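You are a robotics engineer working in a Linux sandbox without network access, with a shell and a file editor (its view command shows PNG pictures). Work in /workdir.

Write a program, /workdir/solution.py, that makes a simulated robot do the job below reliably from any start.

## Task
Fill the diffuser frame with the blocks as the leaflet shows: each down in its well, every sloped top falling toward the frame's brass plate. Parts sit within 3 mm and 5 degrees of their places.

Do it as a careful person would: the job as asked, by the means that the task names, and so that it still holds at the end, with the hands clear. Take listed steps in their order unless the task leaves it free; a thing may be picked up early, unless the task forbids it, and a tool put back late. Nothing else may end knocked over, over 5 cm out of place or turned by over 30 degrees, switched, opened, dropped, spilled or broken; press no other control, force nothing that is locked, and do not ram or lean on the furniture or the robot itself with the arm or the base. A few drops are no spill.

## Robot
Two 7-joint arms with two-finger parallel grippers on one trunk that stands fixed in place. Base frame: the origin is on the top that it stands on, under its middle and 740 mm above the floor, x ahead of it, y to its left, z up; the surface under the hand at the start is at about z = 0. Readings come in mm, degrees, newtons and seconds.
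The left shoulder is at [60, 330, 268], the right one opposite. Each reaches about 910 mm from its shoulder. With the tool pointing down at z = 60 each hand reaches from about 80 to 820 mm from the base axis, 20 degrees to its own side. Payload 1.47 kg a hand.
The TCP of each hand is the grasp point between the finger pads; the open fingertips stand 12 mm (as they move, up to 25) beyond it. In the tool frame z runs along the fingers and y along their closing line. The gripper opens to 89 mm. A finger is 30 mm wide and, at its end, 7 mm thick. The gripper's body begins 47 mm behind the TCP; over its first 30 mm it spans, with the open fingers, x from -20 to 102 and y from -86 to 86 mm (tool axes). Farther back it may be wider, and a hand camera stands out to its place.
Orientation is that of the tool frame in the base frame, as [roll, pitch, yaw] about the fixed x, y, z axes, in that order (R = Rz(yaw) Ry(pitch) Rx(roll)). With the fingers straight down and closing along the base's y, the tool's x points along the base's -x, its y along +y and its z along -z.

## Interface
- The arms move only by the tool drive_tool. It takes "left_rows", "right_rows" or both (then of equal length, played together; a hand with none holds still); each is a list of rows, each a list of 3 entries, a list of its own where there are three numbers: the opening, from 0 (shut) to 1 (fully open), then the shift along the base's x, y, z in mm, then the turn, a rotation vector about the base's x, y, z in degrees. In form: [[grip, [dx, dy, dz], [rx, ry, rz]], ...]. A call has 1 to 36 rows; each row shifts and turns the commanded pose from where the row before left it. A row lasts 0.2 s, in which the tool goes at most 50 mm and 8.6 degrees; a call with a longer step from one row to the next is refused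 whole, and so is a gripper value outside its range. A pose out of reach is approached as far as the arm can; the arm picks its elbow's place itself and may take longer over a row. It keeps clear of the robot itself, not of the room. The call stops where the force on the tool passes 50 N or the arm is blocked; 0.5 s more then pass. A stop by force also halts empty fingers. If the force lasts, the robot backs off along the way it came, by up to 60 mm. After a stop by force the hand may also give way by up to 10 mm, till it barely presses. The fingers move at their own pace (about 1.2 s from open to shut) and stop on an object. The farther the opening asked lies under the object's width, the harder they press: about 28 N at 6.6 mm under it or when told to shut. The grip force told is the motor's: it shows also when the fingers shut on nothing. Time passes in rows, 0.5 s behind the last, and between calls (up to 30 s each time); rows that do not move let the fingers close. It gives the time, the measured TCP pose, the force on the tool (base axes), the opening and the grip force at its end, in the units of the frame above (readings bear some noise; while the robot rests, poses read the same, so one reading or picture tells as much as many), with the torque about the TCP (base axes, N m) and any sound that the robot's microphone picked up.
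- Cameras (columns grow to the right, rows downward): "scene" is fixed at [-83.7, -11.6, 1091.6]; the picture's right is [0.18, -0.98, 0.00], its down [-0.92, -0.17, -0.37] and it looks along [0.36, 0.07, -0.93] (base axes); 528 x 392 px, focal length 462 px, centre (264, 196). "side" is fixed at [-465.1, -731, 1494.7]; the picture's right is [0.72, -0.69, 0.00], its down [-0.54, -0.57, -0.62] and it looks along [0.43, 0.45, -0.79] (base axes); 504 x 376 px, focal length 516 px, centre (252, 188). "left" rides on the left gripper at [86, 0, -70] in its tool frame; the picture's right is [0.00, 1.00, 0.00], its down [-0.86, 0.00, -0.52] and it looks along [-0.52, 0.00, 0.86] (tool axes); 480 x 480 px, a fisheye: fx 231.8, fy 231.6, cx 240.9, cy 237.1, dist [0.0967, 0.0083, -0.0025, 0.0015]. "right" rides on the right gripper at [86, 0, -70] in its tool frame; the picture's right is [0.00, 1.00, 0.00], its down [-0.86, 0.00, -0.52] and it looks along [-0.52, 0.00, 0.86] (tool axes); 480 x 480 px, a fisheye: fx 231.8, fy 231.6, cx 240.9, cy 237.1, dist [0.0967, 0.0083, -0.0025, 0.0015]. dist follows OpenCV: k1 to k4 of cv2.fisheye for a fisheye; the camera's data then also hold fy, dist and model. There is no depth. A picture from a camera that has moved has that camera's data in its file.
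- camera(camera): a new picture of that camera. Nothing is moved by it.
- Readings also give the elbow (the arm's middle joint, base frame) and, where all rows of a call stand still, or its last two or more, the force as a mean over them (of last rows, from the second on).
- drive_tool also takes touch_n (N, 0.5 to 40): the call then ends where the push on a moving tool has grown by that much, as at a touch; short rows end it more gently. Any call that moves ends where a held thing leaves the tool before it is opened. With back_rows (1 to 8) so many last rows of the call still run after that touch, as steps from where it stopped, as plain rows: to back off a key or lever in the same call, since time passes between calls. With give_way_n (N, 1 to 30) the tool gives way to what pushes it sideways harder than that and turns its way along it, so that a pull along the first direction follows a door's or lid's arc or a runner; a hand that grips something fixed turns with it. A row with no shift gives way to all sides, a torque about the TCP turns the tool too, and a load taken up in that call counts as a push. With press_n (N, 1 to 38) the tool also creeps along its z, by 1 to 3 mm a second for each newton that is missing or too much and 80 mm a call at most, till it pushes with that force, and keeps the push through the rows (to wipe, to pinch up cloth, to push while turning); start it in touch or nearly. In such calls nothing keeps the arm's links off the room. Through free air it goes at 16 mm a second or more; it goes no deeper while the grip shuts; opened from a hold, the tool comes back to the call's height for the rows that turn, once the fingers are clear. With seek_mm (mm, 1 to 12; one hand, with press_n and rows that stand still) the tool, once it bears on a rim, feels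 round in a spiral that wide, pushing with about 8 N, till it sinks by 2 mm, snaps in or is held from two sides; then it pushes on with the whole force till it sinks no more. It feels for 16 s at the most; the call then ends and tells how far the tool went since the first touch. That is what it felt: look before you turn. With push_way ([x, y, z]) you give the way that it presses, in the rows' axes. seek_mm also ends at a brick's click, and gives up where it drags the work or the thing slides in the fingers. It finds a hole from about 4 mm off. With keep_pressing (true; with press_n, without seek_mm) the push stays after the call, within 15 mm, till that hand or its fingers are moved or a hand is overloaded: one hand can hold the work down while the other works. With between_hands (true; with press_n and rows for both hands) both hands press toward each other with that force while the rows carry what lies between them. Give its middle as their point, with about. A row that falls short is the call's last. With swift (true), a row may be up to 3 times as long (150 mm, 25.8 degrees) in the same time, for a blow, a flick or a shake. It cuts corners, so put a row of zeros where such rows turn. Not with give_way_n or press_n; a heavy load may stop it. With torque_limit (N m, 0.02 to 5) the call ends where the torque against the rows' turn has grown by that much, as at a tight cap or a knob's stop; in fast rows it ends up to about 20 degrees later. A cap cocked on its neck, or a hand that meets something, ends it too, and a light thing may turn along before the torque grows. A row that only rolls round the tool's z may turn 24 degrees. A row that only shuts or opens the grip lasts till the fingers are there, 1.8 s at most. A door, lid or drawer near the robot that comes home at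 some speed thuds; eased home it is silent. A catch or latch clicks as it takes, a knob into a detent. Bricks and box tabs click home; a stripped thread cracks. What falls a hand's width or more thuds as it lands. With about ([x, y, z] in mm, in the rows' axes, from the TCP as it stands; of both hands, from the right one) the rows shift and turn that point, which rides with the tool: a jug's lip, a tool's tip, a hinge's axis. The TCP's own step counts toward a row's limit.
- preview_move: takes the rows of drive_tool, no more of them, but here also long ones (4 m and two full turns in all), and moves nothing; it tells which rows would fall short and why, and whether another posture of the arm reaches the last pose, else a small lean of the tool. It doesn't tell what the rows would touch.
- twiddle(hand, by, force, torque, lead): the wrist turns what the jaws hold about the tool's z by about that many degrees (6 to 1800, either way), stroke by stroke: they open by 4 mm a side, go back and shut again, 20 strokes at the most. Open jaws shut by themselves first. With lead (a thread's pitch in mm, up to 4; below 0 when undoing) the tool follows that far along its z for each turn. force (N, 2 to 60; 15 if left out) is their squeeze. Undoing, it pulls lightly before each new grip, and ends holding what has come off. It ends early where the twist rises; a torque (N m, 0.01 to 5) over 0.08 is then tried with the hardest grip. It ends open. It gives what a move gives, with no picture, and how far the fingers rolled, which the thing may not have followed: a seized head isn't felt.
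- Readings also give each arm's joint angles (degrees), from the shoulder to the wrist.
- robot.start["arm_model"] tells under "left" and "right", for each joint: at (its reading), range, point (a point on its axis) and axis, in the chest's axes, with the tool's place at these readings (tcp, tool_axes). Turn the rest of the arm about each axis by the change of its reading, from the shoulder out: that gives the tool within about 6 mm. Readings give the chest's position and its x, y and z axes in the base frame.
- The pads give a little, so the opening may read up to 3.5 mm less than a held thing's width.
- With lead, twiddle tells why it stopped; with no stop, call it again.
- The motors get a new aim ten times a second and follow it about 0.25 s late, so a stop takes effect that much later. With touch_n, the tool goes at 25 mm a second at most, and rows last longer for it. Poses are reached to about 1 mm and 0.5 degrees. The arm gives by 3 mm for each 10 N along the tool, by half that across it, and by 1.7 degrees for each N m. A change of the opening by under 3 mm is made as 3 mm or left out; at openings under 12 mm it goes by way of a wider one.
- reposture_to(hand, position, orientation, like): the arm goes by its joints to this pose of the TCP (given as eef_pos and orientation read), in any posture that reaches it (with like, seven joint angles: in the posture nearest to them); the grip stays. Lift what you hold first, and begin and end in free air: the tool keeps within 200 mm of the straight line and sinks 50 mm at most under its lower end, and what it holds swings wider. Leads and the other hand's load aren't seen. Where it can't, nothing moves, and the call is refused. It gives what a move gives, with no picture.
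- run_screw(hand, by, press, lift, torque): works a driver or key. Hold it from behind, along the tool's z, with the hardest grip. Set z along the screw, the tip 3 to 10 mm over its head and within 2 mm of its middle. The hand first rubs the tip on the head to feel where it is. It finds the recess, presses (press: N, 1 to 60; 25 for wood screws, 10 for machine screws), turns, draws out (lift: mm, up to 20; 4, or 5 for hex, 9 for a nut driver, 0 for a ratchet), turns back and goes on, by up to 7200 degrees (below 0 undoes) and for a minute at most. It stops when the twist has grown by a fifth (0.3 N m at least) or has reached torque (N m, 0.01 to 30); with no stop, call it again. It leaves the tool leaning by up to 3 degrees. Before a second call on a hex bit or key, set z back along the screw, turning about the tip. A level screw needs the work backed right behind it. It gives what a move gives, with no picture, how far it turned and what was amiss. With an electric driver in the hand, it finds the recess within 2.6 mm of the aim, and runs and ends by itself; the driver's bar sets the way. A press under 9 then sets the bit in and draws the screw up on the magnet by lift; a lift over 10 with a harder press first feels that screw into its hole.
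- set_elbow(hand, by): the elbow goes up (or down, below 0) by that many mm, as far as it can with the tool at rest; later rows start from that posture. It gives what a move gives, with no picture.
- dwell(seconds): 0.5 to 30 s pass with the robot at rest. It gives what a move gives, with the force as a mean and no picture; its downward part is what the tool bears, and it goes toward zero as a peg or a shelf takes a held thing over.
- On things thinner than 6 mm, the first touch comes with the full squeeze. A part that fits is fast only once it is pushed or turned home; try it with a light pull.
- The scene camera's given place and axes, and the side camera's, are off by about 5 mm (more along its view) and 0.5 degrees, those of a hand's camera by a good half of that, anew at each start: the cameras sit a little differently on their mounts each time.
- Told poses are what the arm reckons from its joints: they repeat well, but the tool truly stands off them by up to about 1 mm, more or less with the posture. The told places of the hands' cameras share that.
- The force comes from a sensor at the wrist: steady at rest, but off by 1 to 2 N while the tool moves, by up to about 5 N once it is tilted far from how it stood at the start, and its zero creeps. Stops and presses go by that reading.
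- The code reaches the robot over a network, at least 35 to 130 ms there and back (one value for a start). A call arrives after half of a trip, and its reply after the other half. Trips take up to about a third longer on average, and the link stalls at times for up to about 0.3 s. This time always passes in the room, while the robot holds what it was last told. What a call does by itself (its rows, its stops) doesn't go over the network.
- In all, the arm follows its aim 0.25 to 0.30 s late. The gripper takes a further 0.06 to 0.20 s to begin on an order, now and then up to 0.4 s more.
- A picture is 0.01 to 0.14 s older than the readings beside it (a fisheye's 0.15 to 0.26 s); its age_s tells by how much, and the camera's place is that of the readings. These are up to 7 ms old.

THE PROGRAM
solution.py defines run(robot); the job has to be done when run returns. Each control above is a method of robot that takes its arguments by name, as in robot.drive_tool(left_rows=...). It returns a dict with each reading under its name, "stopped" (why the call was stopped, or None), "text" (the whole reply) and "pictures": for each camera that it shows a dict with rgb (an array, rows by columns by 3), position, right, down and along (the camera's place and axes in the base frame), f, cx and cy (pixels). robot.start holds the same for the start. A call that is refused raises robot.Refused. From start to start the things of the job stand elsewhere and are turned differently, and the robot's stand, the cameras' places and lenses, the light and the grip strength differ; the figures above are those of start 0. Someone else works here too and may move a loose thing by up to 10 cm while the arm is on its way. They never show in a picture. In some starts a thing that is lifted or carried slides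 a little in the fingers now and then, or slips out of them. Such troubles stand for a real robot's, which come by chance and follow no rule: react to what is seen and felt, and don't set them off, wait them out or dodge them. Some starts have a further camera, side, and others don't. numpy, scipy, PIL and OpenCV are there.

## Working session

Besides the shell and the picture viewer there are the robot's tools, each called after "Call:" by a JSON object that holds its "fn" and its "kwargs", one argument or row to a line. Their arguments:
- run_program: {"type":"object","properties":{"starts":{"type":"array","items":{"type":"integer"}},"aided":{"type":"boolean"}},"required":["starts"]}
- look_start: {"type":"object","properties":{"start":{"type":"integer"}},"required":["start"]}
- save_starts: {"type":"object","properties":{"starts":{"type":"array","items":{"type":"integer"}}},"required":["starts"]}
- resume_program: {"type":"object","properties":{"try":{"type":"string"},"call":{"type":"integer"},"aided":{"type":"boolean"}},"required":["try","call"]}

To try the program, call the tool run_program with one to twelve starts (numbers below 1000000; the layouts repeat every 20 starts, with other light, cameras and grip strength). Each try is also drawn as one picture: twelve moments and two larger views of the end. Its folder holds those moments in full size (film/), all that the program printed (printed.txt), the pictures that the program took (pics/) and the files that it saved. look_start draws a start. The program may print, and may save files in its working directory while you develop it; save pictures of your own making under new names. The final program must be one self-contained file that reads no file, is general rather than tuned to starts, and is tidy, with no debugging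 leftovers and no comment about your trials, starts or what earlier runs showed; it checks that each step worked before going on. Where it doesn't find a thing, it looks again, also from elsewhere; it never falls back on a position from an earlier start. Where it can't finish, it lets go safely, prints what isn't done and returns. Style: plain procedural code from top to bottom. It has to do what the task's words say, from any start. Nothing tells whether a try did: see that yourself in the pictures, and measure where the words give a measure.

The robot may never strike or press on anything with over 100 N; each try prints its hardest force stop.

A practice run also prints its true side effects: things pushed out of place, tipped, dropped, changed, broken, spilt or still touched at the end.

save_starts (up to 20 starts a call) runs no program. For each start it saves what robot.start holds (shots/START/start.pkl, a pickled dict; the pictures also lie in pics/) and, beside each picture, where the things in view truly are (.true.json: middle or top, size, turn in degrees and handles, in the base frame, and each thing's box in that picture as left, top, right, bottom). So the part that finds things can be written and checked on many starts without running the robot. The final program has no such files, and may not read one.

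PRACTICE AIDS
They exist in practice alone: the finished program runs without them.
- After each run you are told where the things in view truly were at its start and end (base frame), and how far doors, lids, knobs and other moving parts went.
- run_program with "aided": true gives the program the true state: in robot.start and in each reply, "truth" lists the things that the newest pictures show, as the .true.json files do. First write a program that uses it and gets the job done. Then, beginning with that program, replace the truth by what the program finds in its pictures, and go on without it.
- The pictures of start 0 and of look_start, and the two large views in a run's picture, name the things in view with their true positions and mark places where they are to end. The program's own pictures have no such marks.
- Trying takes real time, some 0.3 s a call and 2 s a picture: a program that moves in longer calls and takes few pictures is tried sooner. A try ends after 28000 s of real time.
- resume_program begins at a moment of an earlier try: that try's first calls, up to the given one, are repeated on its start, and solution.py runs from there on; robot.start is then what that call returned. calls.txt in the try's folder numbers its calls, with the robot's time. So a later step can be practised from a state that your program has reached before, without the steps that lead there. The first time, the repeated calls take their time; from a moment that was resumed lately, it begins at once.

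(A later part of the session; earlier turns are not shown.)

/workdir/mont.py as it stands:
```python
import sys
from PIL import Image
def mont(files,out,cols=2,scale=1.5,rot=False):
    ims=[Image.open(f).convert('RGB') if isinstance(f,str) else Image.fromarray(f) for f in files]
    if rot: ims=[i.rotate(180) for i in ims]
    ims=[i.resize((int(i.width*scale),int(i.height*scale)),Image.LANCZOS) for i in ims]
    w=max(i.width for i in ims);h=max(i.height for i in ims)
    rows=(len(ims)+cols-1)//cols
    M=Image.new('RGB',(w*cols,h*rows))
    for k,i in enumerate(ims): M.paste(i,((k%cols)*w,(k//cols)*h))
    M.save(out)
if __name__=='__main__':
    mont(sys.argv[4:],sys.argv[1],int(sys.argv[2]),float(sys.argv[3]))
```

```bash
cd /workdir; cat src/p2_motion.py src/p3_views.py
```

```text
# ---------------------------------------------------------------- keeping clear

def obstacles(without=None, travelling=False):
    """The solids that a hand has to keep clear of."""
    shapes = [furniture_solid(*box) for box in WALLS] + [leaflet_solid()]
    if travelling:
        return shapes + [furniture_solid(DESK[0], DESK[1][:2] + (TRAVEL_Z - 10,))]
    shapes += [furniture_solid(*DESK), mat_solid(), frame_solid(world["frame"])]
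    return shapes + [block_solid(block) for block in world["blocks"] if block is not without]


def clearance(hand, q, opening, shapes, load=None):
    """For a stack of postures, the room to spare with the other arm at rest; below zero is too little."""
    strangers = np.vstack([POST, arm_spheres(other(hand), arms[other(hand)]["rest"])])
    spare = []
    for first in range(0, len(q), 100):
        parts = body_spheres(hand, q[first:first + 100], opening, load)
        trunk, moving = np.concatenate(parts[:3], 1), np.concatenate(parts[1:], 1)
        low, high = moving[..., :3].min((0, 1)) - 160, moving[..., :3].max((0, 1)) + 160
        near = np.all((strangers[:, :3] > low) & (strangers[:, :3] < high), 1)
        near[0] = True
        spare.append(np.min([
            solid_gaps(np.concatenate(parts[2:7], 1), shapes) - 14,
            solid_gaps(parts[7], shapes) - 1,
            sphere_gaps(moving, strangers[near]) - 16,
            sphere_gaps(np.concatenate(parts[5:], 1), trunk) - 12,
            sphere_gaps(parts[7], np.concatenate(parts[3:6], 1)) - 10], 0))
    return np.concatenate(spare) if spare else np.zeros(0)


def joint_line(start, end):
    return np.linspace(start, end, 2 + int(length((end - start) * (1, 1, 1, 1, 0.7, 0.7, 0.4)) / 0.045))


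def find_route(hand, goal, seed):
    """Postures to pass on the way to the goal, with straight moves of the joints between them."""
    start, arm = posture(hand), arms[hand]
    shapes = obstacles(travelling=True)

    def spare(q):
        return clearance(hand, q, arm["opening"], shapes, arm["load"])

    needed = min(3.0, spare(np.array([start, goal])).min() - 2)
    if spare(joint_line(start, goal)).min() > needed:
        return [goal]
    random = np.random.default_rng(seed)
    part = random.uniform(0, 1, (400, 1))
    nodes = start + part * (goal - start)
    nodes += random.uniform(0, 1, (400, 1)) * (np.radians([0, -30, 0, 125, 0, 85, 0]) - nodes) * (0, 1, 1, 1, 1, 1, 0)
    nodes += random.normal(0, 1, (400, 7)) * random.uniform(0.05, 0.45, (400, 1))
    nodes = np.clip(nodes, arm["limits"][0] + 0.1, arm["limits"][1] - 0.1)
    nodes = np.vstack([start, goal, nodes[spare(nodes) > 12][:120]])
    costs = length((nodes[:, None] - nodes) * (1, 1, 1, 1, 0.6, 0.6, 0.4)) ** 1.15 + 0.4
    costs[0, 1] = costs[1, 0] = np.inf
    checked = set()
    for _ in range(200):
        total, before = shortest_path(costs, indices=1, return_predecessors=True)
        if not np.isfinite(total[0]):
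            break
        route = [0]
        while route[-1] != 1:
            route.append(before[route[-1]])
        for a, b in zip(route, route[1:]):
            if (a, b) not in checked and spare(joint_line(nodes[a], nodes[b])).min() <= needed:
                costs[a, b] = costs[b, a] = np.inf
                break
            checked.add((a, b))
        else:
            return list(nodes[route[1:]])
    return None


# ---------------------------------------------------------------- moving

def read(reply):
    now.update({name: value for name, value in reply.items() if name != "pictures"})
    return reply


def grip_value(hand):
    return 0.0 if arms[hand]["load"] else arms[hand]["opening"] / FULL_OPENING


def rows_to(hand, goal, step):
    start = tool_pose(hand)
    shift, turn = goal[:3, 3] - start[:3, 3], np.degrees(turn_between(start, goal))
    count = int(np.ceil(max(length(shift) / step, length(turn) / 6, 1)))
    return [[grip_value(hand), list(shift / count), list(turn / count)]] * count


def drive(robot, hand, goal, step=35.0, **options):
    """Moves the tool straight to the goal. Returns why it stopped short, or None."""
    rows = rows_to(hand, goal, step)
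    for first in range(0, len(rows), 36):
        stopped = read(robot.drive_tool(**{hand + "_rows": rows[first:first + 36]}, **options))["stopped"]
        if stopped:
            return stopped
    return None


def set_fingers(robot, hand, opening):
    rows = [[opening / FULL_OPENING, [0, 0, 0], [0, 0, 0]]] * 2
    read(robot.drive_tool(**{hand + "_rows": rows}))
    arms[hand]["opening"] = opening or 2 * HALF


def short_hops(hand, start, end):
    """Splits a move of the joints, so that in each hop the tool stays near the straight line."""
    places = forward(hand, np.linspace(start, end, 11))[1][:, :3, 3]
    bow = length(places - np.linspace(places[0], places[-1], 11)).max()
    sag = min(places[0, 2], places[-1, 2]) - places[:, 2].min()
    if bow < 110 and sag < 30:
        return [end]
    return short_hops(hand, start, (start + end) / 2) + short_hops(hand, (start + end) / 2, end)


def travel(robot, hand, goal):
    """Takes the arm to a posture through free air."""
    for seed in range(4):
        try:
            for node in find_route(hand, goal, seed) or ():
                for hop in short_hops(hand, posture(hand), node):
                    tool = forward(hand, hop[None])[1][0]
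                    angles = Rotation.from_matrix(tool[:3, :3]).as_euler("xyz", degrees=True)
                    reply = read(robot.reposture_to(hand=hand, position=list(tool[:3, 3]),
                                                    orientation=list(angles), like=list(np.degrees(hop))))
                    if reply["stopped"]:
                        raise Trouble(f"the {hand} arm stopped on its way: {reply['stopped']}")
        except robot.Refused:
            continue
        if np.abs(posture(hand) - goal).max() < 0.35 and \
                length(tool_pose(hand)[:3, 3] - forward(hand, goal[None])[1][0, :3, 3]) < 5:
            return
    raise Trouble(f"no way found for the {hand} arm")


def travel_to(robot, hand, goals):
    """Takes the tool to the first of these poses that the arm can get to."""
    arm = arms[hand]
    q, which = postures(hand, np.reshape(goals, (-1, 4, 4)))
    spare = clearance(hand, q, arm["opening"], obstacles(travelling=True), arm["load"])
    cost = 3 * which + np.abs(q[:, 2]) - np.minimum(spare, 20) / 10
    usable = [index for index in np.argsort(cost) if spare[index] > 3]
    if not usable:
        raise Trouble(f"the {hand} arm can't take up that pose")
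    travel(robot, hand, q[usable[0]])


def around_foot(hand, azimuth, radius, height, lean=0.0):
    """A pose that looks back at the arm's own foot; the azimuth counts toward the robot's middle."""
    yaw = arms[hand]["side"] * np.asarray(azimuth, float)
    return pose(arms[hand]["foot"]) @ turned("z", yaw) @ pointing_down((radius, 0, height), 0, lean)


# ---------------------------------------------------------------- pictures

LENS_REACH, PALM_EDGE = 1.17, 0.58      # where a hand camera's picture ends, in focal lengths


def eye(view):
    """The camera's pose, corrected by what has been learned about its mount."""
    return view["told"] @ mounts.get(view["camera"], np.eye(4))


def project(view, points):
    camera = eye(view)
    local = (points - camera[:3, 3]) @ camera[:3, :3]
    radius = np.hypot(local[..., 0], local[..., 1]) + 1e-9
    angle = np.minimum(np.arctan2(radius, local[..., 2]), 1.45)
    if view["dist"] is None:
        bent = np.tan(angle)
    else:
        bent = angle * np.polyval(np.append(view["dist"][::-1], 1), angle * angle)
    return view["centre"] + view["focal"] * local[..., :2] * (bent / radius)[..., None]


def sample(image, pixels):
    """The image's values at the pixels; zero outside it."""
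    shape = pixels.shape[:-1]
    count = int(np.prod(shape))
    where = np.zeros((count // 1024 + 1, 1024, 2), np.float32)
    where.reshape(-1, 2)[:count] = pixels.reshape(-1, 2)
    values = cv2.remap(image, where, None, cv2.INTER_LINEAR)
    return values.reshape((-1,) + image.shape[2:])[:count].reshape(shape + image.shape[2:])


def robot_depth(view):
    """For each pixel, how far away it meets the robot; zero where the lens shows nothing."""
    camera = eye(view)
    spheres = np.vstack([POST] + [arm_spheres(hand, posture(hand)) for hand in HANDS])
    rays = spheres[:, :3] - camera[:3, 3]
    distance = length(rays)
    ahead = (distance > spheres[:, 3] + 25) & (rays @ camera[:3, 2] > 0.2 * distance - spheres[:, 3])
    order = np.flatnonzero(ahead)[np.argsort(-distance[ahead])]
    rays, distance = rays[order] / distance[order, None], distance[order]
    spread = np.tan(np.arcsin((spheres[order, 3] + distance / 100) / distance))
    first = np.cross(rays, camera[:3, 0] + 0.01)
    first /= length(first)[:, None]
    around = np.radians(np.arange(0, 360, 30))[:, None, None]
    rims = rays + spread[:, None] * (np.cos(around) * first + np.sin(around) * np.cross(rays, first))
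    depth = np.full(view["image"].shape[:2], 5000, np.float32)
    for outline, far in zip(project(view, camera[:3, 3] + rims).swapaxes(0, 1), distance):
        cv2.fillConvexPoly(depth, np.int32(np.round(outline)), far)
    if view["dist"] is not None:
        aside = (np.moveaxis(np.indices(depth.shape)[::-1], 0, -1) - view["centre"]) / view["focal"]
        depth[(length(aside) > LENS_REACH) | (aside[..., 1] > PALM_EDGE)] = 0
    depth[[0, 1, -2, -1]] = depth[:, [0, 1, -2, -1]] = 0
    return depth


def in_sight(view, points, shapes=()):
    """Which points are in the picture, and hidden neither by the robot nor by the solids."""
    origin = eye(view)[:3, 3]
    rays = points - origin
    seen = sample(view["depth"], np.round(project(view, points))) > length(rays)
    for shape in shapes:
        rate = rays[seen] @ shape["normals"].T + 1e-9
        part = (shape["offsets"] + 0.7 - shape["normals"] @ origin) / rate
        enters, leaves = np.where(rate < 0, part, 0).max(-1), np.where(rate > 0, part, 9).min(-1)
        seen[seen] = (enters > leaves) | (enters > 1 - 3.5 / length(rays[seen]))
    return seen


def grid(*axes):
    return np.stack(np.meshgrid(*axes, indexing="ij"), -1)


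def balance(view):
    """Takes the colour of the grey mat as the camera's neutral."""
    points = carry(world["mat"], grid(np.arange(-140, 141, 10), np.arange(-400, 401, 10), [0]).reshape(-1, 3))
    values = sample(view["image"], project(view, points[in_sight(view, points)])) + 1
    values = values[np.abs(np.diff(np.log(values / NEUTRAL))).max(1) < 0.13]
    if len(values) > 60:
        neutrals[view["camera"]] = np.median(values, 0)


def tint(view, values):
    """How much redder, yellower and lighter than the mat these colours are, as logarithms."""
    logs = np.log((values / neutrals.get(view["camera"], NEUTRAL) + 0.08) / 1.08).astype(np.float32)
    return logs[..., 0] - logs[..., 1], logs[..., 1] - logs[..., 2], logs[..., 1]


def evidence(view):
    """Per kind of surface, a map from -1 (surely not that) to 1 (surely that)."""
    red, yellow, light = tint(view, view["image"])
    warm = red + yellow
    margins = {
        "white": [np.maximum((yellow - 0.065) / 0.03, (light - 0.4) / 0.1), (0.27 - yellow) / 0.04,
                  (0.035 - red + yellow) / 0.03, (light + 0.55) / 0.15],
        "yellow": [(yellow - 0.62) / 0.1, (0.22 + 0.3 * yellow - red) / 0.05],
        "red": [(red - 0.25 * yellow - 0.5) / 0.12],
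        "blue": [(-0.13 - warm) / 0.08],
        "mat": [(0.17 - np.abs(warm)) / 0.06, (0.5 - light) / 0.1, (light + 0.8) / 0.2],
        "frame": [(red - 0.1) / 0.04, np.maximum(red - yellow + 0.02, -0.1 - 0.5 * light) / 0.05]}
    return {name: np.clip(np.min(parts, 0), -1, 1) for name, parts in margins.items()}


def make_view(camera, picture):
    told = pose(picture["position"])
    told[:3, :3] = Rotation.from_matrix(np.transpose([picture[k] for k in ("right", "down", "along")])).as_matrix()
    fisheye = picture.get("model") == "fisheye"
    view = {"camera": camera, "told": told, "dist": np.array(picture["dist"]) if fisheye else None,
            "focal": np.array([picture["f"], picture.get("fy", picture["f"])]),
            "centre": np.array([picture["cx"], picture["cy"]]),
            "image": cv2.GaussianBlur(picture["rgb"].astype(np.float32), (0, 0), 0.7)}
    view["depth"] = robot_depth(view)
    if "mat" in world:
        balance(view)
    view["evidence"] = evidence(view)
    return view


def look(robot, camera):
    """A picture, taken once the arm has come to rest."""
    read(robot.dwell(seconds=0.5))
    return make_view(camera, read(robot.camera(camera=camera))["pictures"][camera])


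# ---------------------------------------------------------------- fitting a body's edges to pictures

OFFSETS = np.arange(-9, 9.1, 0.5)       # pixels searched across an edge, from inside to outside


def edge_model(corners, spacing):
    """Points on a solid's edges, with the edges' directions and the normals of the faces that meet there."""
    normals = solid(corners)["normals"]
    points, directions, faces = [], [], []
    for axis in range(3):
        for start in np.flatnonzero(CORNER_BITS[:, axis] == 0):
            run = corners[start + (4, 2, 1)[axis]] - corners[start]
            count = int(length(run) / spacing)
            points += list(corners[start] + np.outer(np.linspace(0.5, count - 0.5, count) / count, run))
            directions += [run / length(run)] * count
            faces += [normals[[2 * k + CORNER_BITS[start, k] for k in range(3) if k != axis]]] * count
    return {"points": np.array(points), "directions": np.array(directions), "faces": np.array(faces),
            "ridge": np.zeros(len(points), bool), "middle": corners.mean(0)}


def block_model(colour):
    """The edges are bevelled, so they show a little inside the block's full size."""
    return edge_model(block_corners(colour) + np.where(CORNER_BITS, (-0.1, -0.1, -0.9), (0.1, 0.1, 0.4)), 4.0)


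def frame_model():
    """The rim's outer edges, and the ridges of the dividers, which stand higher than the rim."""
    model = edge_model(box_corners((-126.6, -81.5, 0), (126.6, 81.5, 23.3)), 5.0)
    for axis, (lines, wells) in enumerate(((ROWS, COLUMNS), (COLUMNS, ROWS))):
        along = np.add.outer(np.arange(wells) - (wells - 1) / 2, np.linspace(-0.33, 0.33, 6)).ravel()
        places = PITCH * grid(along, np.arange(lines + 1) - lines / 2).reshape(-1, 2)[:, ::1 - 2 * axis]
        count = len(places)
        ridges = {"points": np.c_[places, np.full(count, 26.9)], "ridge": np.ones(count, bool),
                  "directions": np.tile(np.eye(3)[axis], (count, 1)), "faces": np.tile([0, 0, 1], (count, 2, 1))}
        model.update({name: np.concatenate([model[name], part]) for name, part in ridges.items()})
    return model


MODELS = {colour: block_model(colour) for colour in COLOURS} | {"frame": frame_model()}


def find_edges(view, kind, at, shapes):
    """Looks across each visible edge point of a body for steps in the picture. Returns the points,
    how many pixels a shift of theirs moves the edge, and the steps' offsets and strengths."""
    model, origin = MODELS[kind], eye(view)[:3, 3]
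    points = carry(at, model["points"])
    toward = (origin - points) / length(origin - points)[:, None]
    facing = np.einsum("nfk,nk->nf", model["faces"] @ at[:3, :3].T, toward)
    outline = facing.min(1) < 0
    use = (facing.max(1) > 0.06) & (outline | (facing.min(1) > 0.12))
    use[use] = in_sight(view, points[use], shapes)
    if use.sum() < 4:
        return None
    points, outline = points[use], outline[use]
    pixels = project(view, points)
    rates = project(view, points[:, None] + np.eye(3)) - pixels[:, None]
    along = np.einsum("nk,nkp->np", model["directions"][use] @ at[:3, :3].T, rates)
    along /= length(along)[:, None] + 1e-9
    across = along[:, ::-1] * (1, -1)
    across *= np.sign(np.sum(across * (pixels - project(view, carry(at, model["middle"][None]))), 1))[:, None]
    lines = pixels[:, None] + OFFSETS[:, None] * across[:, None]
    colours = np.mean([sample(view["image"], lines + aside * along[:, None]) for aside in (-1.3, 0, 1.3)], 0)
    light = colours.mean(-1)
    bright = np.maximum(-8 * ndimage.gaussian_filter1d(light, 1.8, order=2), 0)
    steps = np.where(model["ridge"][use, None], bright[:, 1:-1], length(colours[:, 2:] - colours[:, :-2]))
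    steps /= light[:, 1:-1] + 25
    before, middle, after = steps[:, :-2], steps[:, 1:-1], steps[:, 2:]
    peak = (middle > before) & (middle >= after)
    offsets = OFFSETS[2:-2] + 0.25 * peak * (after - before) / np.maximum(2 * middle - before - after, 1e-6)
    strengths = peak * middle ** 2 / (middle ** 2 + 0.06 ** 2)
    # A true edge has the body's colour on its inner side; on its outer side only where it is a crease.
    own = (1 + sample(view["evidence"][kind], lines)) / 2
    inner, outer = own[:, np.maximum(np.arange(-2, len(OFFSETS) - 6), 0)], np.roll(own, -4, 1)[:, 2:-2]
    strengths *= (0.15 + 0.85 * inner) * np.where(outline[:, None], 1 - 0.6 * outer, 0.3 + 0.7 * outer)
    return points, np.einsum("nkp,np->nk", rates, across), offsets, strengths


def agreement(offsets, strengths, shifts, width):
    return strengths * np.exp(-0.5 * ((offsets - shifts[:, None]) / width) ** 2)


def best_change(jacobian, offsets, strengths, drift, spread, widths):
    """The change of the unknowns that lays the edges on the steps, against a prior of that spread."""
    change = np.zeros(jacobian.shape[1])
    for width in widths:
        weights = agreement(offsets, strengths, jacobian @ change, width)
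        total = weights.sum(1) + 1e-9
        trust = total / (total + 0.25) / (0.5 + width) ** 2
        change = np.linalg.solve((jacobian.T * trust) @ jacobian + np.diag(spread ** -2.0),
                                 jacobian.T @ (trust * (weights * offsets).sum(1) / total) - drift / spread ** 2)
    return change


def twist_rates(points, pulls, about):
    """Pixels of edge shift per mm along, and per degree about, the axes of a pose."""
    turning = np.radians(np.cross(points - about[:3, 3], pulls))
    return np.hstack([pulls @ about[:3, :3], turning @ about[:3, :3]])


def twisted(change):
    return pose(change[:3], np.radians(change[3:]))


WIDTHS = ((4, 4, 3, 3, 2.2, 2.2), (3, 2.2, 1.6, 1.6, 1.2, 1.2), (1.2, 0.9, 0.7, 0.7))


def fit(kind, start, views, spread, shapes=(), axes=None):
    """Moves a body from a first guess onto its edges in the views. The spread tells how far it may be
    off along and about the axes. Returns its pose, the mean agreement and the number of points seen."""
    about = np.eye(4) if axes is None else axes.copy()
    about[:3, 3] = carry(start, MODELS[kind]["middle"][None])[0]
    at, drift = start, np.zeros(6)
    for widths in WIDTHS:
        found = [edges for edges in (find_edges(view, kind, at, shapes) for view in views) if edges]
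        if not found:
            return start, 0.0, 0
        points, pulls, offsets, strengths = map(np.concatenate, zip(*found))
        jacobian = twist_rates(points, pulls, about)
        change = best_change(jacobian, offsets, strengths, drift, np.array(spread, float), widths)
        drift = drift + change
        at = about @ twisted(drift) @ np.linalg.inv(about) @ start
    return at, agreement(offsets, strengths, jacobian @ change, 0.9).max(1).mean(), len(points)


def calibrate(views, bodies):
    """Learns how the hand cameras sit on their mounts, from bodies that rest on the desk."""
    spread = np.array([3, 3, 3, 0.4, 0.4, 0.4] * 2 + [10, 10, 0.03, 0.02, 0.02, 5] * len(bodies))
    drift = np.zeros(len(spread))
    for widths in ((6, 6, 5, 5, 4, 4),) + WIDTHS + WIDTHS[1:]:
        rows = []
        abouts = [pose(body["pose"][:3, 3]) for body in bodies]
        for view, (index, body) in itertools.product(views, enumerate(bodies)):
            edges = find_edges(view, body["colour"], body["pose"], ())
            if edges:
                points, pulls, offsets, strengths = edges
                jacobian = np.zeros((len(points), len(bodies) + 2, 6))
                jacobian[:, HANDS.index(view["camera"])] = -twist_rates(points, pulls, eye(view))
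                jacobian[:, index + 2] = twist_rates(points, pulls, abouts[index])
                rows.append((jacobian.reshape(len(points), -1), offsets, strengths))
        change = best_change(*map(np.concatenate, zip(*rows)), drift, spread, widths)
        drift += change
        for hand, part in zip(HANDS, drift.reshape(-1, 6)):
            mounts[hand] = twisted(part)
        for body, about, part in zip(bodies, abouts, change.reshape(-1, 6)[2:]):
            body["pose"] = about @ twisted(part) @ np.linalg.inv(about) @ body["pose"]
```

```bash
cd /workdir; cat src/p4_find.py
```

```text
# ---------------------------------------------------------------- finding things

CELL = 5.0                              # of the maps that are searched
RESTING = (6, 6, 0.05, 0.03, 0.03, 12)     # how far a first guess may be off, in mm and degrees
LOOSE = (6, 6, 6, 10, 10, 12)


def hull(views, points, votes):
    """How well the views agree that the points lie inside a thing, from -1 to 1. The votes are one
    map per view: above zero on the thing, below zero where it can't be, zero where it may be hidden."""
    total, weight = 0.0, 1.0
    for view, vote in zip(views, votes):
        pixels = project(view, points)
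        seen = sample(view["depth"], pixels) > length(points - eye(view)[:3, 3])
        value = (sample(vote, pixels).T * seen.T).T
        value = np.where(value < 0, 2.5 * value, value)
        total, weight = total + value, weight + np.abs(value)
    return total / weight


def block_votes(view):
    own = np.dstack([view["evidence"][colour] for colour in COLOURS])
    votes = np.where((own < 0) & (own.max(-1, keepdims=True) > 0), 0, own)
    votes[view["depth"] < 4000, COLOURS.index("white")] = 0
    return votes.astype(np.float32)


def rectangle_means(chart, size, yaw):
    """For each cell of a map, the mean over a turned rectangle about it."""
    reach = int(np.hypot(*size) / 2 / CELL) + 1
    places = grid(*[CELL * np.arange(-reach, reach + 1)] * 2) @ turned("z", yaw)[:2, :2]
    kernel = np.clip((np.divide(size, 2) - np.abs(places)) / CELL + 0.5, 0, 1).prod(-1)
    return cv2.filter2D(chart.astype(np.float32), -1, kernel / kernel.sum(), borderType=cv2.BORDER_CONSTANT)


def best_rectangles(chart, places, size, yaws, count, border=0):
    """The places and yaws at which a rectangle covers most of a map, and its border least: (score, pose)."""
    scores = np.array([rectangle_means(chart, size, yaw) for yaw in yaws])
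    if border:
        outer = np.add(size, 2 * border)
        wide = np.array([rectangle_means(chart, outer, yaw) for yaw in yaws])
        scores = (scores - wide) * np.prod(outer) / (np.prod(outer) - np.prod(size)) / 2
    best = scores.max(0)
    peaks = np.argwhere(best == ndimage.maximum_filter(best, 7))
    peaks = sorted(map(tuple, peaks), key=lambda peak: -best[peak])[:count]
    return [(best[peak], pose(places[peak]) @ turned("z", yaws[scores[:, peak[0], peak[1]].argmax()]))
            for peak in peaks]


def desk_places():
    low, high = np.array(DESK)[:, :2] + world["mat"][:2, 3]
    return grid(np.arange(low[0], high[0], CELL), np.arange(low[1], high[1], CELL), [0.0])[:, :, 0]


def find_mat(views):
    """The grey mat on the wooden desk, or None."""
    places = grid(np.arange(-100, 900, CELL), np.arange(-750, 750, CELL), [MAT_SIZE[2]])[:, :, 0]
    votes = []
    for view in views:
        blocks = np.max([view["evidence"][colour] for colour in COLOURS], 0)
        votes.append(np.where(blocks > 0.5, 0, np.maximum(view["evidence"]["mat"], -0.4)).astype(np.float32))
    score, mat = best_rectangles(hull(views, places, votes), places, MAT_SIZE[:2], np.arange(-20, 21, 2), 1, 30)[0]
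    return mat if score > 0.12 else None


def read_leaflet(views):
    """Finds the leaflet by its panel "from above". Returns its pose and the wells' colours, or None."""
    cells = grid(np.arange(COLUMNS) - 2.0, np.arange(ROWS) - 1.0).reshape(-1, 2)
    ring = np.array([(x, y) for x in (-2, -1.2, 1.2, 2) for y in (-1.6, 1.6)]
                    + [(x, y) for x in (-2.64, 2.64) for y in (-1, 0, 1)])
    paper = np.array([(x, -2.1) for x in (-2, -1, 1, 2)] + [(3.0, y) for y in (-1, 0, 1)])
    printed = PANEL_MIDDLE + PANEL_PITCH * np.vstack([cells, ring, paper])
    printed = carry(turned("x", LEAFLET_LEAN), np.c_[printed, np.zeros(len(printed))])
    pattern = np.repeat([0.3, -1, 1.3], [len(cells), len(ring), len(paper)])
    pattern = (pattern - pattern.mean()) / pattern.std()

    def match(leaflets):
        points, scores = carry(leaflets, printed), []
        for view in views:
            seen = in_sight(view, points)
            light = np.log(sample(view["image"], project(view, points)).max(-1) + 10)
            light = seen * (light - (seen * light).sum(-1, keepdims=True) / (seen.sum(-1, keepdims=True) + 1e-9))
            scores.append((seen.mean(-1) > 0.75) * (light * pattern).mean(-1) / (light.std(-1) + 0.1))
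        return np.array(scores)

    leaflet = behind_mat()
    for steps in ((np.arange(-300, 301, 5), np.arange(-40, 121, 5), np.arange(-12, 13, 6)),
                  (np.arange(-6, 7, 1.5), np.arange(-15, 16, 1.5), np.arange(-6, 7, 1.5))):
        offsets = grid(*steps).reshape(-1, 3)
        leaflets = leaflet @ pose(offsets * (1, 1, 0), np.radians(offsets * (0, 0, 1)))
        scores = match(leaflets)
        best = (np.maximum(scores, 0) ** 4).sum(0).argmax()
        leaflet = leaflets[best]
    points = carry(leaflet, printed[:len(cells)])
    inks = np.array([(0.1, 0.2), (0.4, 0.95), (0.85, 0.15), (-0.15, -0.3)])
    votes = np.zeros((len(cells), len(inks)))
    for view in itertools.compress(views, scores[:, best] > 0.55):
        tints = np.transpose(tint(view, sample(view["image"], project(view, points)))[:2])
        votes += in_sight(view, points)[:, None] * np.maximum(0.35 - length(tints[:, None] - inks), 0)
    colours = [COLOURS[vote.argmax()] if vote.any() else None for vote in votes]
    if any(colours.count(colour) != COUNT[colour] for colour in COLOURS):
        return None
    return leaflet, dict(zip(map(tuple, cells), colours))


def find_frame(views):
    """The frame, with its plate at -y, or None."""
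    places = desk_places()
    votes = []
    for view in views:
        blocks = np.max([view["evidence"][colour] for colour in COLOURS], 0)
        votes.append(np.where(blocks > 0, 0.3, view["evidence"]["frame"]).astype(np.float32))
    chart = hull(views, places + (0, 0, MAT_SIZE[2] + 18), votes)
    found = []
    for _, guess in best_rectangles(chart, places, FRAME_SIZE[:2], np.arange(0, 180, 3), 2, 20):
        frame, score, _ = fit("frame", raised(guess, MAT_SIZE[2]), views, RESTING)
        found.append((score, frame))
    score, frame = max(found, key=lambda pair: pair[0])
    plate = grid(np.arange(-28, 29, 4), [-78, -75, -72], [24]).reshape(-1, 3)
    sides = [frame, frame @ turned("z", 180)]
    shine = []
    for side in sides:
        points = carry(side, plate)
        lights = [tint(view, sample(view["image"], project(view, points[in_sight(view, points)])))[2] for view in views]
        shine.append(np.median(np.concatenate(lights + [[0.0]])))
    return sides[np.argmax(shine)] if score > 0.25 and np.ptp(shine) > 0.25 else None


def inside_by(at, size, points):
    """How far points lie within a rectangle about a pose, seen from above."""
    return (size[:2] / 2 - np.abs(carry(np.linalg.inv(at), points)[..., :2])).min(-1)


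def ground(point, upright):
    """The height at which a block comes to rest about a point."""
    if inside_by(world["frame"], FRAME_SIZE, point[None])[0] > 0:
        return world["frame"][2, 3] + (WELL_FLOOR if upright else FRAME_SIZE[2])
    return MAT_SIZE[2] * (inside_by(world["mat"], MAT_SIZE, point[None])[0] > 0)


def well_pose(well):
    return world["frame"] @ pose((PITCH * well[0], PITCH * well[1], WELL_FLOOR))


def middle(block):
    return carry(block["pose"], MODELS[block["colour"]]["middle"][None])[0]


def centred(colour, at):
    """The pose of a block whose middle has that pose."""
    return at @ pose((0, 0, -HEIGHT[colour] / 2))


def laid_down(colour, at):
    """The nearest pose in which the block rests on a face."""
    normals = block_solid({"colour": colour, "pose": at})["normals"]
    lowest = normals[normals[:, 2].argmin()]
    axis = np.cross(lowest, (0, 0, -1))
    about = pose(middle({"colour": colour, "pose": at}))
    at = about @ pose(turn=axis * np.arccos(min(-lowest[2], 1)) / (length(axis) + 1e-9)) @ np.linalg.inv(about) @ at
    return raised(at, ground(about[:3, 3], tilt(at) < 1) - carry(at, block_corners(colour))[:, 2].min())


def lookalikes(colour, at):
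    """The poses in which a block fills nearly the same space, with its sloped top turned otherwise."""
    ends = [turned("x", 0), turned("x", 180)]
    if colour == "white":
        ends += [turned(axis, way) for axis in "xy" for way in (90, -90)]
    centre = at @ pose((0, 0, HEIGHT[colour] / 2))
    return [centred(colour, centre @ end @ turned("z", roll)) for end in ends for roll in (0, 90, 180, 270)]


def best_fit(colour, guesses, views, spread, shapes, axes=None):
    """The best of the fits from these first guesses, as (score, pose)."""
    fits = [fit(colour, guess, views, spread, shapes, axes) for guess in guesses]
    return max(((score * count / (count + 8), at) for at, score, count in fits), key=lambda pair: pair[0])


def nearest_views(views, colour, at, shapes, count=5):
    points = carry(at, MODELS[colour]["points"][::4])
    worth = [in_sight(view, points, shapes).mean() / length(eye(view)[:3, 3] - points.mean(0)) for view in views]
    return [views[index] for index in np.argsort(worth)[::-1][:count]]


def fit_block(colour, guess, views, shapes):
    """Tries the ways in which a block may lie where the guess is, flat or leaning. Returns (score, pose)."""
    views = nearest_views(views, colour, guess, shapes)
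    rough = fit(colour, laid_down(colour, guess), views, RESTING, shapes)[0]
    flat = best_fit(colour, [laid_down(colour, at) for at in lookalikes(colour, rough)], views, RESTING, shapes)
    score, at = best_fit(colour, [guess, flat[1]], views, LOOSE, shapes)
    if score < 0.3 or (flat[0] > max(0.55, score - 0.1) and length(turn_between(flat[1], at)) < 0.06):
        return flat
    score, at = best_fit(colour, lookalikes(colour, at), views, LOOSE, shapes)
    return max(flat, (score - 0.08, at), key=lambda pair: pair[0])


def resting_guesses(colour, levels, heights, places, count):
    standing = levels[:, :, heights < HEIGHT[colour] - 4].mean(2)
    found = best_rectangles(standing, places, (36, 36), np.arange(0, 90, 7.5), count)
    if colour != "white":
        lying = best_rectangles(levels[:, :, heights < 36].mean(2), places, (HEIGHT[colour] - 4, 36),
                                np.arange(0, 180, 6), count)
        found += [(score, at @ turned("y", 90)) for score, at in lying]
    return [laid_down(colour, centred(colour, at)) for score, at in found if score > 0.12]


def leaning_guesses(colour, levels, heights, places, count):
    """Guesses for blocks that lean, or lie on something, about the thickest spots of the hull."""
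    smooth = ndimage.gaussian_filter(levels, (10 / CELL, 10 / CELL, 1), mode="nearest")
    peaks = np.argwhere((smooth == ndimage.maximum_filter(smooth, 9)) & (smooth > 0.2))
    turns = pose(turn=Rotation.random(500, random_state=0).as_rotvec())
    inside = carry(turns, grid([-15, 15], [-15, 15], np.linspace(-1, 1, 5) * (HEIGHT[colour] / 2 - 7)).reshape(-1, 3))
    corner = np.append(places[0, 0, :2], heights[0])
    size = np.array([CELL, CELL, heights[1] - heights[0]])
    guesses = []
    for peak in sorted(map(tuple, peaks), key=lambda peak: -smooth[peak])[:count]:
        centres = np.tile(corner + size * peak, (len(turns), 1))
        for step in (16, 16, 8, 8, 4, 4, 2):
            tries = centres + step * np.vstack([np.zeros(3), np.eye(3), -np.eye(3)])[:, None]
            cells = (tries[:, :, None] + inside - corner) / size
            scores = ndimage.map_coordinates(levels, np.moveaxis(cells, -1, 0), order=1, cval=-0.5).mean(-1)
            centres = tries[scores.argmax(0), np.arange(len(turns))]
        guesses.append([centred(colour, pose(centres[k]) @ turns[k]) for k in np.argsort(-scores.max(0))[:12]])
    return guesses


def overlaps(block):
    spheres = carry_spheres(block["pose"], block_spheres(block["colour"]))
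    return solid_gaps(spheres, [leaflet_solid()] + [block_solid(known) for known in world["blocks"]]) < -6


def missing(colour):
    held = sum(bool(arm["load"]) and arm["load"]["colour"] == colour for arm in arms.values())
    return COUNT[colour] - held - sum(block["colour"] == colour for block in world["blocks"])


def scene_solids(without=None):
    return [frame_solid(world["frame"])] + [block_solid(block) for block in world["blocks"] if block is not without]


def find_blocks(views):
    """Adds to the known blocks those that are missing and show in the views."""
    places, heights = desk_places(), np.arange(4.0, 185, 10)
    points = places[:, :, None] + np.outer(heights, (0, 0, 1))
    levels = hull(views, points, [block_votes(view) for view in views])
    for resting, needed in ((True, 0.52), (True, 0.4), (False, 0.36)):
        for shape in scene_solids() + [leaflet_solid()]:
            near = np.all((places > shape["corners"].min(0) - 9)[..., :2] & (places < shape["corners"].max(0) + 9)[..., :2], -1)
            levels[near] = np.where(distance_to(shape, points[near])[..., None] < 2, -0.1, levels[near])
        found = []
        for index, colour in enumerate(COLOURS):
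            if not missing(colour):
                continue
            if resting:
                guesses = resting_guesses(colour, levels[:, :, 1:, index], heights[1:], places, missing(colour) + 2)
            else:
                groups = leaning_guesses(colour, levels[..., index], heights, places, missing(colour) + 1)
                guesses = [best_fit(colour, group, nearest_views(views, colour, group[0], scene_solids()),
                                    LOOSE, scene_solids())[1] for group in groups]
            found += [fit_block(colour, guess, views, scene_solids()) + (colour,) for guess in guesses]
        for score, at, colour in sorted(found, key=lambda entry: -entry[0]):
            block = {"colour": colour, "pose": at, "well": None, "score": score}
            if score > needed and missing(colour) and not overlaps(block):
                world["blocks"].append(block)
```

```bash
cd /workdir; cat src/p5_plan.py; cat harness.py dev.py t_plan.py
```

```text
# ---------------------------------------------------------------- planning a move

OPENINGS = (60.0, 50.0)                 # to take a block: the usual one, and one for tight places
RELEASE_OPENING = 50.0
LAST_DROP = 3.0                         # a block may slide this far into its well by itself


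def all_grasps(colour):
    """Tool poses in the block's own frame, and for each the share of the pads that lies on the block."""
    top, tip = HEIGHT[colour], fingertip(2 * HALF)
    heights = np.unique(np.maximum([top - 9, top - 13, top - 19, top - 30, top / 2, 0], 16))
    leans = (0, 8, -8, 16, -16) + tuple(sign * lean for lean in range(30, 181, 15) for sign in (1, -1))[:-1]
    height, side, lean, depth = grid(heights, (0, 90, 180, 270), leans, (6, 11, 16)).reshape(-1, 4).T
    grasps = pointing_down(np.outer(height, (0, 0, 1)), side, lean) @ pose(np.outer(depth - tip, (0, 0, 1)))
    pads = grid(np.linspace(-13.5, 13.5, 10), (-HALF + 1, HALF - 1), tip - np.arange(1, 38, 2)).reshape(-1, 3)
    shape = solid(block_corners(colour))
    on_block = distance_to(shape, carry(grasps, pads)).reshape(len(grasps), 10, 2, -1) < 0
    share = on_block.mean((1, 3)).min(1)
    good = (share > 0.33) & (solid_gaps(carry_spheres(grasps, PALM), [shape]) > 10)
    return grasps[good], share[good]


def hover(tools, load):
    """The tool poses straight above these at which the hand and its load are at travelling height."""
    lowest = carry(tools @ load["grip"], block_corners(load["colour"]))[..., 2].min(-1)
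    spheres = carry_spheres(tools, hand_spheres(OPENINGS[0]))
    return raised(tools, TRAVEL_Z + 4 - np.minimum(lowest, (spheres[..., 2] - spheres[..., 3]).min(-1)))


def hand_room(tools, opening, shapes):
    """The gap that the hand keeps on its way straight down to each pose; none where it points up."""
    room = np.where(tools[:, 2, 2] < -0.2, 40.0, -1)
    for lift in (0, 10, 20, 35, 50, 70, 90):
        free = room > 0
        if free.any():
            spheres = carry_spheres(raised(tools[free], lift), hand_spheres(opening))
            room[free] = np.minimum(room[free], solid_gaps(spheres, shapes))
    return room


def way_down(hand, tool, load, opening, shapes):
    """The best posture high above a tool pose from which the arm can go straight down to it, and the
    room that the arm has to spare; None if there is no such posture."""
    q, _ = postures(hand, tool[None])
    q = q[clearance(hand, q, opening, shapes) > 0]
    if not len(q):
        return None
    path, good = follow(hand, q, np.tile(tool, (len(q), 1, 1)), np.tile(hover(tool, load), (len(q), 1, 1)))
    path = np.concatenate([q[None], path[1:-1:2], path[-1:]])
    spare = clearance(hand, path.reshape(-1, 7), opening, shapes).reshape(len(path), -1).min(0)
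    spare = np.minimum(spare, clearance(hand, path[-1], OPENINGS[0], obstacles(travelling=True), load))
    own = clearance(hand, path.reshape(-1, 7), opening, []).reshape(len(path), -1).min(0)
    worth = np.where(good & (spare > 0), np.minimum(own, 25) - 6 * np.abs(q[:, 2]), -np.inf)
    return (path[-1, worth.argmax()], own[worth.argmax()]) if np.isfinite(worth.max()) else None


def reachable(hand, tools, opening, shapes):
    """A quick test of many tool poses: can the arm take them up at all?"""
    good = np.zeros(len(tools), bool)
    if len(tools):
        q, which = postures(hand, tools, (0, -45, 45))
        good[which[clearance(hand, q, opening, shapes) > -3]] = True
    return good


def plan_move(block, targets):
    """The best way to take a block to one of the targets (pose, well or None, extra cost), or None."""
    grasps, share = all_grasps(block["colour"])
    picks, shapes = block["pose"] @ grasps, obstacles(without=block)
    rooms = np.array([hand_room(picks, opening, shapes) for opening in OPENINGS])
    narrow = rooms[1] > rooms[0] + 2
    narrow &= rooms[0] < 6
    room = np.where(narrow, rooms[1], rooms[0])
    lever = length((carry(picks, np.array([[0, 0, 10.0]]))[:, 0] - middle(block))[:, :2])
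    cost = (narrow + tilt(picks @ turned("x", 180)) / 60 + lever / 100
            - 5 * np.minimum(share, 0.7) - np.minimum(room, 8) / 5)
    for hand, failed in world["failed"]:
        cost += 2.0 * ((length(picks[:, :3, 3] - failed[:3, 3]) < 25) & (length(turn_between(picks, failed)) < 0.2))
    usable = np.flatnonzero(room > 2)
    options = []
    for index, (target, well, extra) in enumerate(targets):
        puts = raised(target, LAST_DROP * bool(well)) @ grasps[usable]
        fits = hand_room(puts, RELEASE_OPENING, shapes) > (2 if well else 5)
        total = cost[usable] + extra + tilt(puts @ turned("x", 180)) / (25 if well else 60)
        options += [(value, grasp, index) for value, grasp in zip(total[fits], usable[fits])]
    options.sort()
    nearest_first = sorted(HANDS, key=lambda hand: length(middle(block) - arms[hand]["foot"]))
    ways, best = {}, None
    for rank, hand in enumerate(nearest_first):
        wanted = np.unique([grasp for _, grasp, _ in options]).astype(int)
        can_pick = set(wanted[reachable(hand, picks[wanted], OPENINGS[1], shapes)])
        left = [option for option in options if option[1] in can_pick][:400]
        puts = np.reshape([targets[index][0] @ grasps[grasp] for _, grasp, index in left], (-1, 4, 4))
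        left = list(itertools.compress(left, reachable(hand, raised(puts, LAST_DROP), RELEASE_OPENING, shapes)))
        for value, grasp, index in left[:60]:
            value += 0.7 * rank
            if best and value > best["cost"] - 0.05:
                break
            load = {"colour": block["colour"], "grip": np.linalg.inv(grasps[grasp])}
            opening, (target, well, _) = OPENINGS[int(narrow[grasp])], targets[index]
            if (hand, grasp) not in ways:
                ways[hand, grasp] = way_down(hand, picks[grasp], load, opening, shapes)
            way = ways[hand, grasp]
            put = way and way_down(hand, raised(target, LAST_DROP) @ grasps[grasp], load, RELEASE_OPENING, shapes)
            if put:
                value += max(0, 18 - min(way[1], put[1])) / 9
                if not best or value < best["cost"]:
                    best = {"cost": value, "block": block, "hand": hand, "load": load, "opening": opening,
                            "above": way[0], "target": target, "well": well}
    return best


def free_spots(without=None, reach=30.0, count=3):
    """Flat places with room around them, where both hands work at ease."""
    places = desk_places()[::3, ::3].reshape(-1, 3)
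    inside = inside_by(world["mat"], MAT_SIZE, places)
    places[:, 2] = MAT_SIZE[2] * (inside > 0)
    shapes = scene_solids(without) + [leaflet_solid()] + [furniture_solid(*box) for box in WALLS]
    room = np.min([distance_to(shape, places + (0, 0, 20)) for shape in shapes], 0) - reach
    from_feet = np.min([length(places - arms[hand]["foot"]) for hand in HANDS], 0)
    worth = np.minimum(room, 90) - np.abs(from_feet - 330) / 6 - np.abs(places[:, 1] - world["mat"][1, 3]) / 15
    low, high = np.array(DESK)[:, :2] + world["mat"][:2, 3]
    safe = np.all((places[:, :2] > low + reach + 40) & (places[:, :2] < high - reach - 40), 1)
    worth[(np.abs(inside) < reach + 12) | (room < 20) | (length(places) < 130 + reach) | ~safe] = -np.inf
    spots = []
    while len(spots) < count and np.isfinite(worth.max()):
        spots.append(places[worth.argmax()])
        worth[length(places - spots[-1]) < 110] = -np.inf
    return spots


def standing_targets(block):
    turn = world["frame"] - pose(world["frame"][:3, 3]) + np.eye(4)
    return [(pose(spot) @ turn @ turned("z", yaw), None, 0.2 * rank + (0.3 if yaw % 180 else 0))
            for rank, spot in enumerate(free_spots(block)) for yaw in range(0, 360, 45)]


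def lying_targets(block):
    """Poses on its side with its top toward the robot, from which a hand can stand the block up."""
    colour = block["colour"]
    return [(centred(colour, pose(spot + (0, 0, HALF)) @ turned("y", -90) @ turned("z", roll)), None, 0.2 * rank)
            for rank, spot in enumerate(free_spots(block, HEIGHT[colour] / 2 + 8)) for roll in (0, 90, 180, 270)]


def open_wells(colour):
    taken = [block["well"] for block in world["blocks"]]
    return [well for well, wanted in world["plan"].items() if wanted == colour and well not in taken]


def well_targets(block):
    return [(well_pose(well), well, length(well_pose(well)[:3, 3] - middle(block)) / 400)
            for well in open_wells(block["colour"])]


def next_move(colour):
    """A move that gets on with a colour: into a well if that can be done; else stand a block up in a
    free place, or lay it there; else clear away another block that is near."""
    loose = [block for block in world["blocks"] if not block["well"]]
    blocks = sorted((block for block in loose if block["colour"] == colour),
                    key=lambda block: (tilt(block["pose"]) > 8, length(middle(block) - world["frame"][:3, 3])))
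    astray = [block for block in loose if inside_by(world["frame"], FRAME_SIZE, middle(block)[None])[0] > -HALF]
    needed = np.array([middle(block) for block in blocks] + [well_pose(well)[:3, 3] for well in open_wells(colour)])
    nearness = {id(block): length((needed - middle(block))[:, :2]).min() for block in loose}
    near = sorted((block for block in loose if block["colour"] != colour and nearness[id(block)] < 150),
                  key=lambda block: nearness[id(block)])
    stages = [(astray, standing_targets), (astray, lying_targets),
              ([block for block in blocks if tilt(block["pose"]) < 45], well_targets),
              (blocks, standing_targets), (blocks, lying_targets)]
    if blocks:
        stages += [(near, standing_targets), (near, lying_targets)]
    for candidates, targets in stages:
        for block in candidates:
            move = plan_move(block, targets(block))
            if move:
                return move
    return None


import types, glob, sys, time
sys.path.insert(0,'/workdir')
import dev
for _f in sorted(glob.glob('/workdir/src/p*.py')): exec(compile(open(_f).read(),_f,'exec'))
np.set_printoptions(precision=1,suppress=True,linewidth=170)
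FR={0:(378,102),1:(328,102),2:(378,52),3:(378,102),4:(328,102),5:(328,102),6:(378,-48),7:(328,102),8:(378,-48),9:(328,102),10:(328,102),11:(378,-48),12:(328,52),13:(328,102),14:(328,102),15:(328,102),16:(328,102),17:(378,102),18:(328,102),19:(378,52)}
def setup(s):
    robot=types.SimpleNamespace(start=dev.start(s)); now.clear(); world.clear(); read(robot.start)
    for h in HANDS: set_up_arm(robot,h)
    fx,fy=FR[s%20]
    world['mat']=pose((fx-7,fy-3,8)); world['frame']=pose((fx,fy,8))@turned('z',-90); world['blocks']=[]
    return robot
import pickle
from mont import mont
COL={46:'white',71:'yellow',96:'red',121:'blue'}
def tblocks(T):
    out=[]
    for t in T:
        if 'block' not in t['name']: continue
        c=COL[int(t['size'][2])]; h=t['size'][2]
        R=turned('z',t['yaw'])
        if t['tilt']>45: R=R@turned('y',90)
        out.append({'colour':c,'pose':pose(t['centre'])@R@pose((0,0,-h/2)),'tilt':t['tilt'],'t':t})
    return out
def load_views(f,cams=HANDS):
    V=[]
    for sh in pickle.load(open(f,'rb')):
        if sh['cam'] not in cams: continue
        now.update(sh['now'])
        for h in HANDS: arms[h]['opening']=now[h+'_gripper_width']
        v=make_view(sh['cam'],sh['pic']); v.update(tag=sh['tag'],rgb=sh['pic']['rgb'],truth=sh['truth'],now=dict(sh['now'])); V.append(v)
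    return V
def draw(v,bodies,scale=2,mask=True,shapes=()):
    im=cv2.resize(v['rgb'] if 'rgb' in v else np.uint8(v['image']),None,fx=scale,fy=scale,interpolation=cv2.INTER_CUBIC)
    if mask:
        m=cv2.resize(np.uint8(v['depth']<4000),None,fx=scale,fy=scale,interpolation=cv2.INTER_NEAREST)
        cv2.drawContours(im,cv2.findContours(m,cv2.RETR_LIST,cv2.CHAIN_APPROX_NONE)[0],-1,(255,0,255),1)
    for kind,at in bodies:
        e=find_edges(v,kind,at,shapes)
        if e:
            ag=agreement(e[2],e[3],np.zeros(len(e[0])),0.9).max(1)
            for p,a in zip(project(v,e[0]),ag):
                cv2.circle(im,tuple(int(round(x*16)) for x in (p+0.5)*scale-0.5),14,(0,255,0) if a>0.4 else (255,255,0) if a>0.15 else (255,0,0),-1,cv2.LINE_AA,4)
    return im
def desc(at,kind=None):
    c=at[:3,3] if kind in(None,'frame') else carry(at,np.array([[0,0,HEIGHT[kind]/2+3]]))[0]
    return '%7.1f %7.1f %6.1f yaw %7.1f tilt %5.1f'%(*c,np.degrees(np.arctan2(at[1,0],at[0,0])),tilt(at))
def showmounts():
    for h,m in mounts.items(): print('  mount',h,m[:3,3].round(2).tolist(),np.degrees(Rotation.from_matrix(m[:3,:3]).as_rotvec()).round(2).tolist())
import numpy as np, cv2, pickle, json, glob
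from scipy.spatial.transform import Rotation as Rot
from PIL import Image
def start(s): return pickle.load(open(f'/workdir/shots/{s}/start.pkl','rb'))
def truth(s):
    th={}
    for f in glob.glob(f'/workdir/shots/{s}/pics/*.true.json'):
        for t in json.load(open(f))['things']: th[tuple(t['centre'])]=t
    return list(th.values())
def proj(p,P):
    P=np.asarray(P,float)
    c=(P-p['position'])@np.array([p['right'],p['down'],p['along']]).T
    if p.get('model')=='fisheye':
        r=np.hypot(c[...,0],c[...,1])+1e-9; t=np.arctan2(r,c[...,2]); k=p['dist']
        td=t*(1+k[0]*t**2+k[1]*t**4+k[2]*t**6+k[3]*t**8)
        return np.stack([p['cx']+p['f']*td*c[...,0]/r,p['cy']+p['fy']*td*c[...,1]/r],-1)
    return np.stack([p['cx']+p['f']*c[...,0]/c[...,2],p['cy']+p['f']*c[...,1]/c[...,2]],-1)
def warp(p,P):
    uv=proj(p,P).astype(np.float32)
    return cv2.remap(p['rgb'],uv[...,0],uv[...,1],cv2.INTER_CUBIC)
def top(p,x0,x1,y0,y1,z,res,grid=100):
    X,Y=np.meshgrid(np.arange(x1,x0,-res),np.arange(y1,y0,-res),indexing='ij')
    im=warp(p,np.stack([X,Y,0*X+z],-1))
    if grid:
        for x in range(int(np.ceil(x0/grid)*grid),int(x1),grid):
            r=int((x1-x)/res); im[r,::3]=(0,255,255); cv2.putText(im,str(x),(2,r-2),0,0.4,(0,255,255))
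        for y in range(int(np.ceil(y0/grid)*grid),int(y1),grid):
            r=int((y1-y)/res); im[::3,min(r,im.shape[1]-1)]=(0,255,255); cv2.putText(im,str(y),(r+2,10),0,0.4,(0,255,255))
    return im
exec(open('harness.py').read())
PLAN={(float(c-2),float(1-r)):{'r':'red','w':'white','b':'blue','y':'yellow'}[k] for r,row in enumerate(['rwbyw','ybwbr','wyrwy']) for c,k in enumerate(row)}
def sim(s,blocks):
    world.update(plan=PLAN,failed=[],blocks=blocks,leaflet=behind_mat()@pose((-30,5,0)))
    for h in HANDS:
        q,w=postures(h,around_foot(h,[-15,0,10],230,340)); sp=clearance(h,q,89,obstacles(travelling=True)); arms[h]['rest']=q[np.argmin(np.where(sp>3,3*w+np.abs(q[:,2]),99))]
    for colour in COLOURS:
        for n in range(12):
            if not open_wells(colour): break
            t=time.time(); m=next_move(colour)
            if not m: print('  STUCK',colour,[desc(b['pose'],colour) for b in blocks if b['colour']==colour and not b['well']]); break
            b=m['block']; G=np.linalg.inv(m['load']['grip']); P=b['pose']@G; X=turned('x',180)
            tip=(G@pose((0,0,24)))[2,3]
            if not m['well'] or tilt(P@X)>20 or m['cost']>-1.5 or VERB: print('  %-6s %-5s'%(b['colour'],m['hand']),desc(b['pose'],b['colour']),'lean %3.0f>%3.0f'%(tilt(P@X),tilt(m['target']@G@X)),'across' if abs(G[0,1])>.5 else 'along ','depth %4.1f open %d cost %.1f'%(HEIGHT[b['colour']]-tip,m['opening'],m['cost']),m['well'] or desc(m['target']),'%.1fs'%(time.time()-t))
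            b['pose']=m['target']; b['well']=m['well']
VERB=False
if __name__=='__main__':
  for s in map(int,sys.argv[1:]):
    f=f'/tmp/blocks{s}.pkl'
    setup(s); mounts.clear(); V=load_views(glob.glob(f'runs/00[56]_start{s}/shots.pkl')[0])
    import os
    if not os.path.exists(f):
        fr={'colour':'frame','pose':world['frame']}; calibrate(V,[fr]); world['frame']=fr['pose']; find_blocks(V); pickle.dump(world['blocks'],open(f,'wb'))
    print(s); VERB=s==5; sim(s,pickle.load(open(f,'rb')))
```

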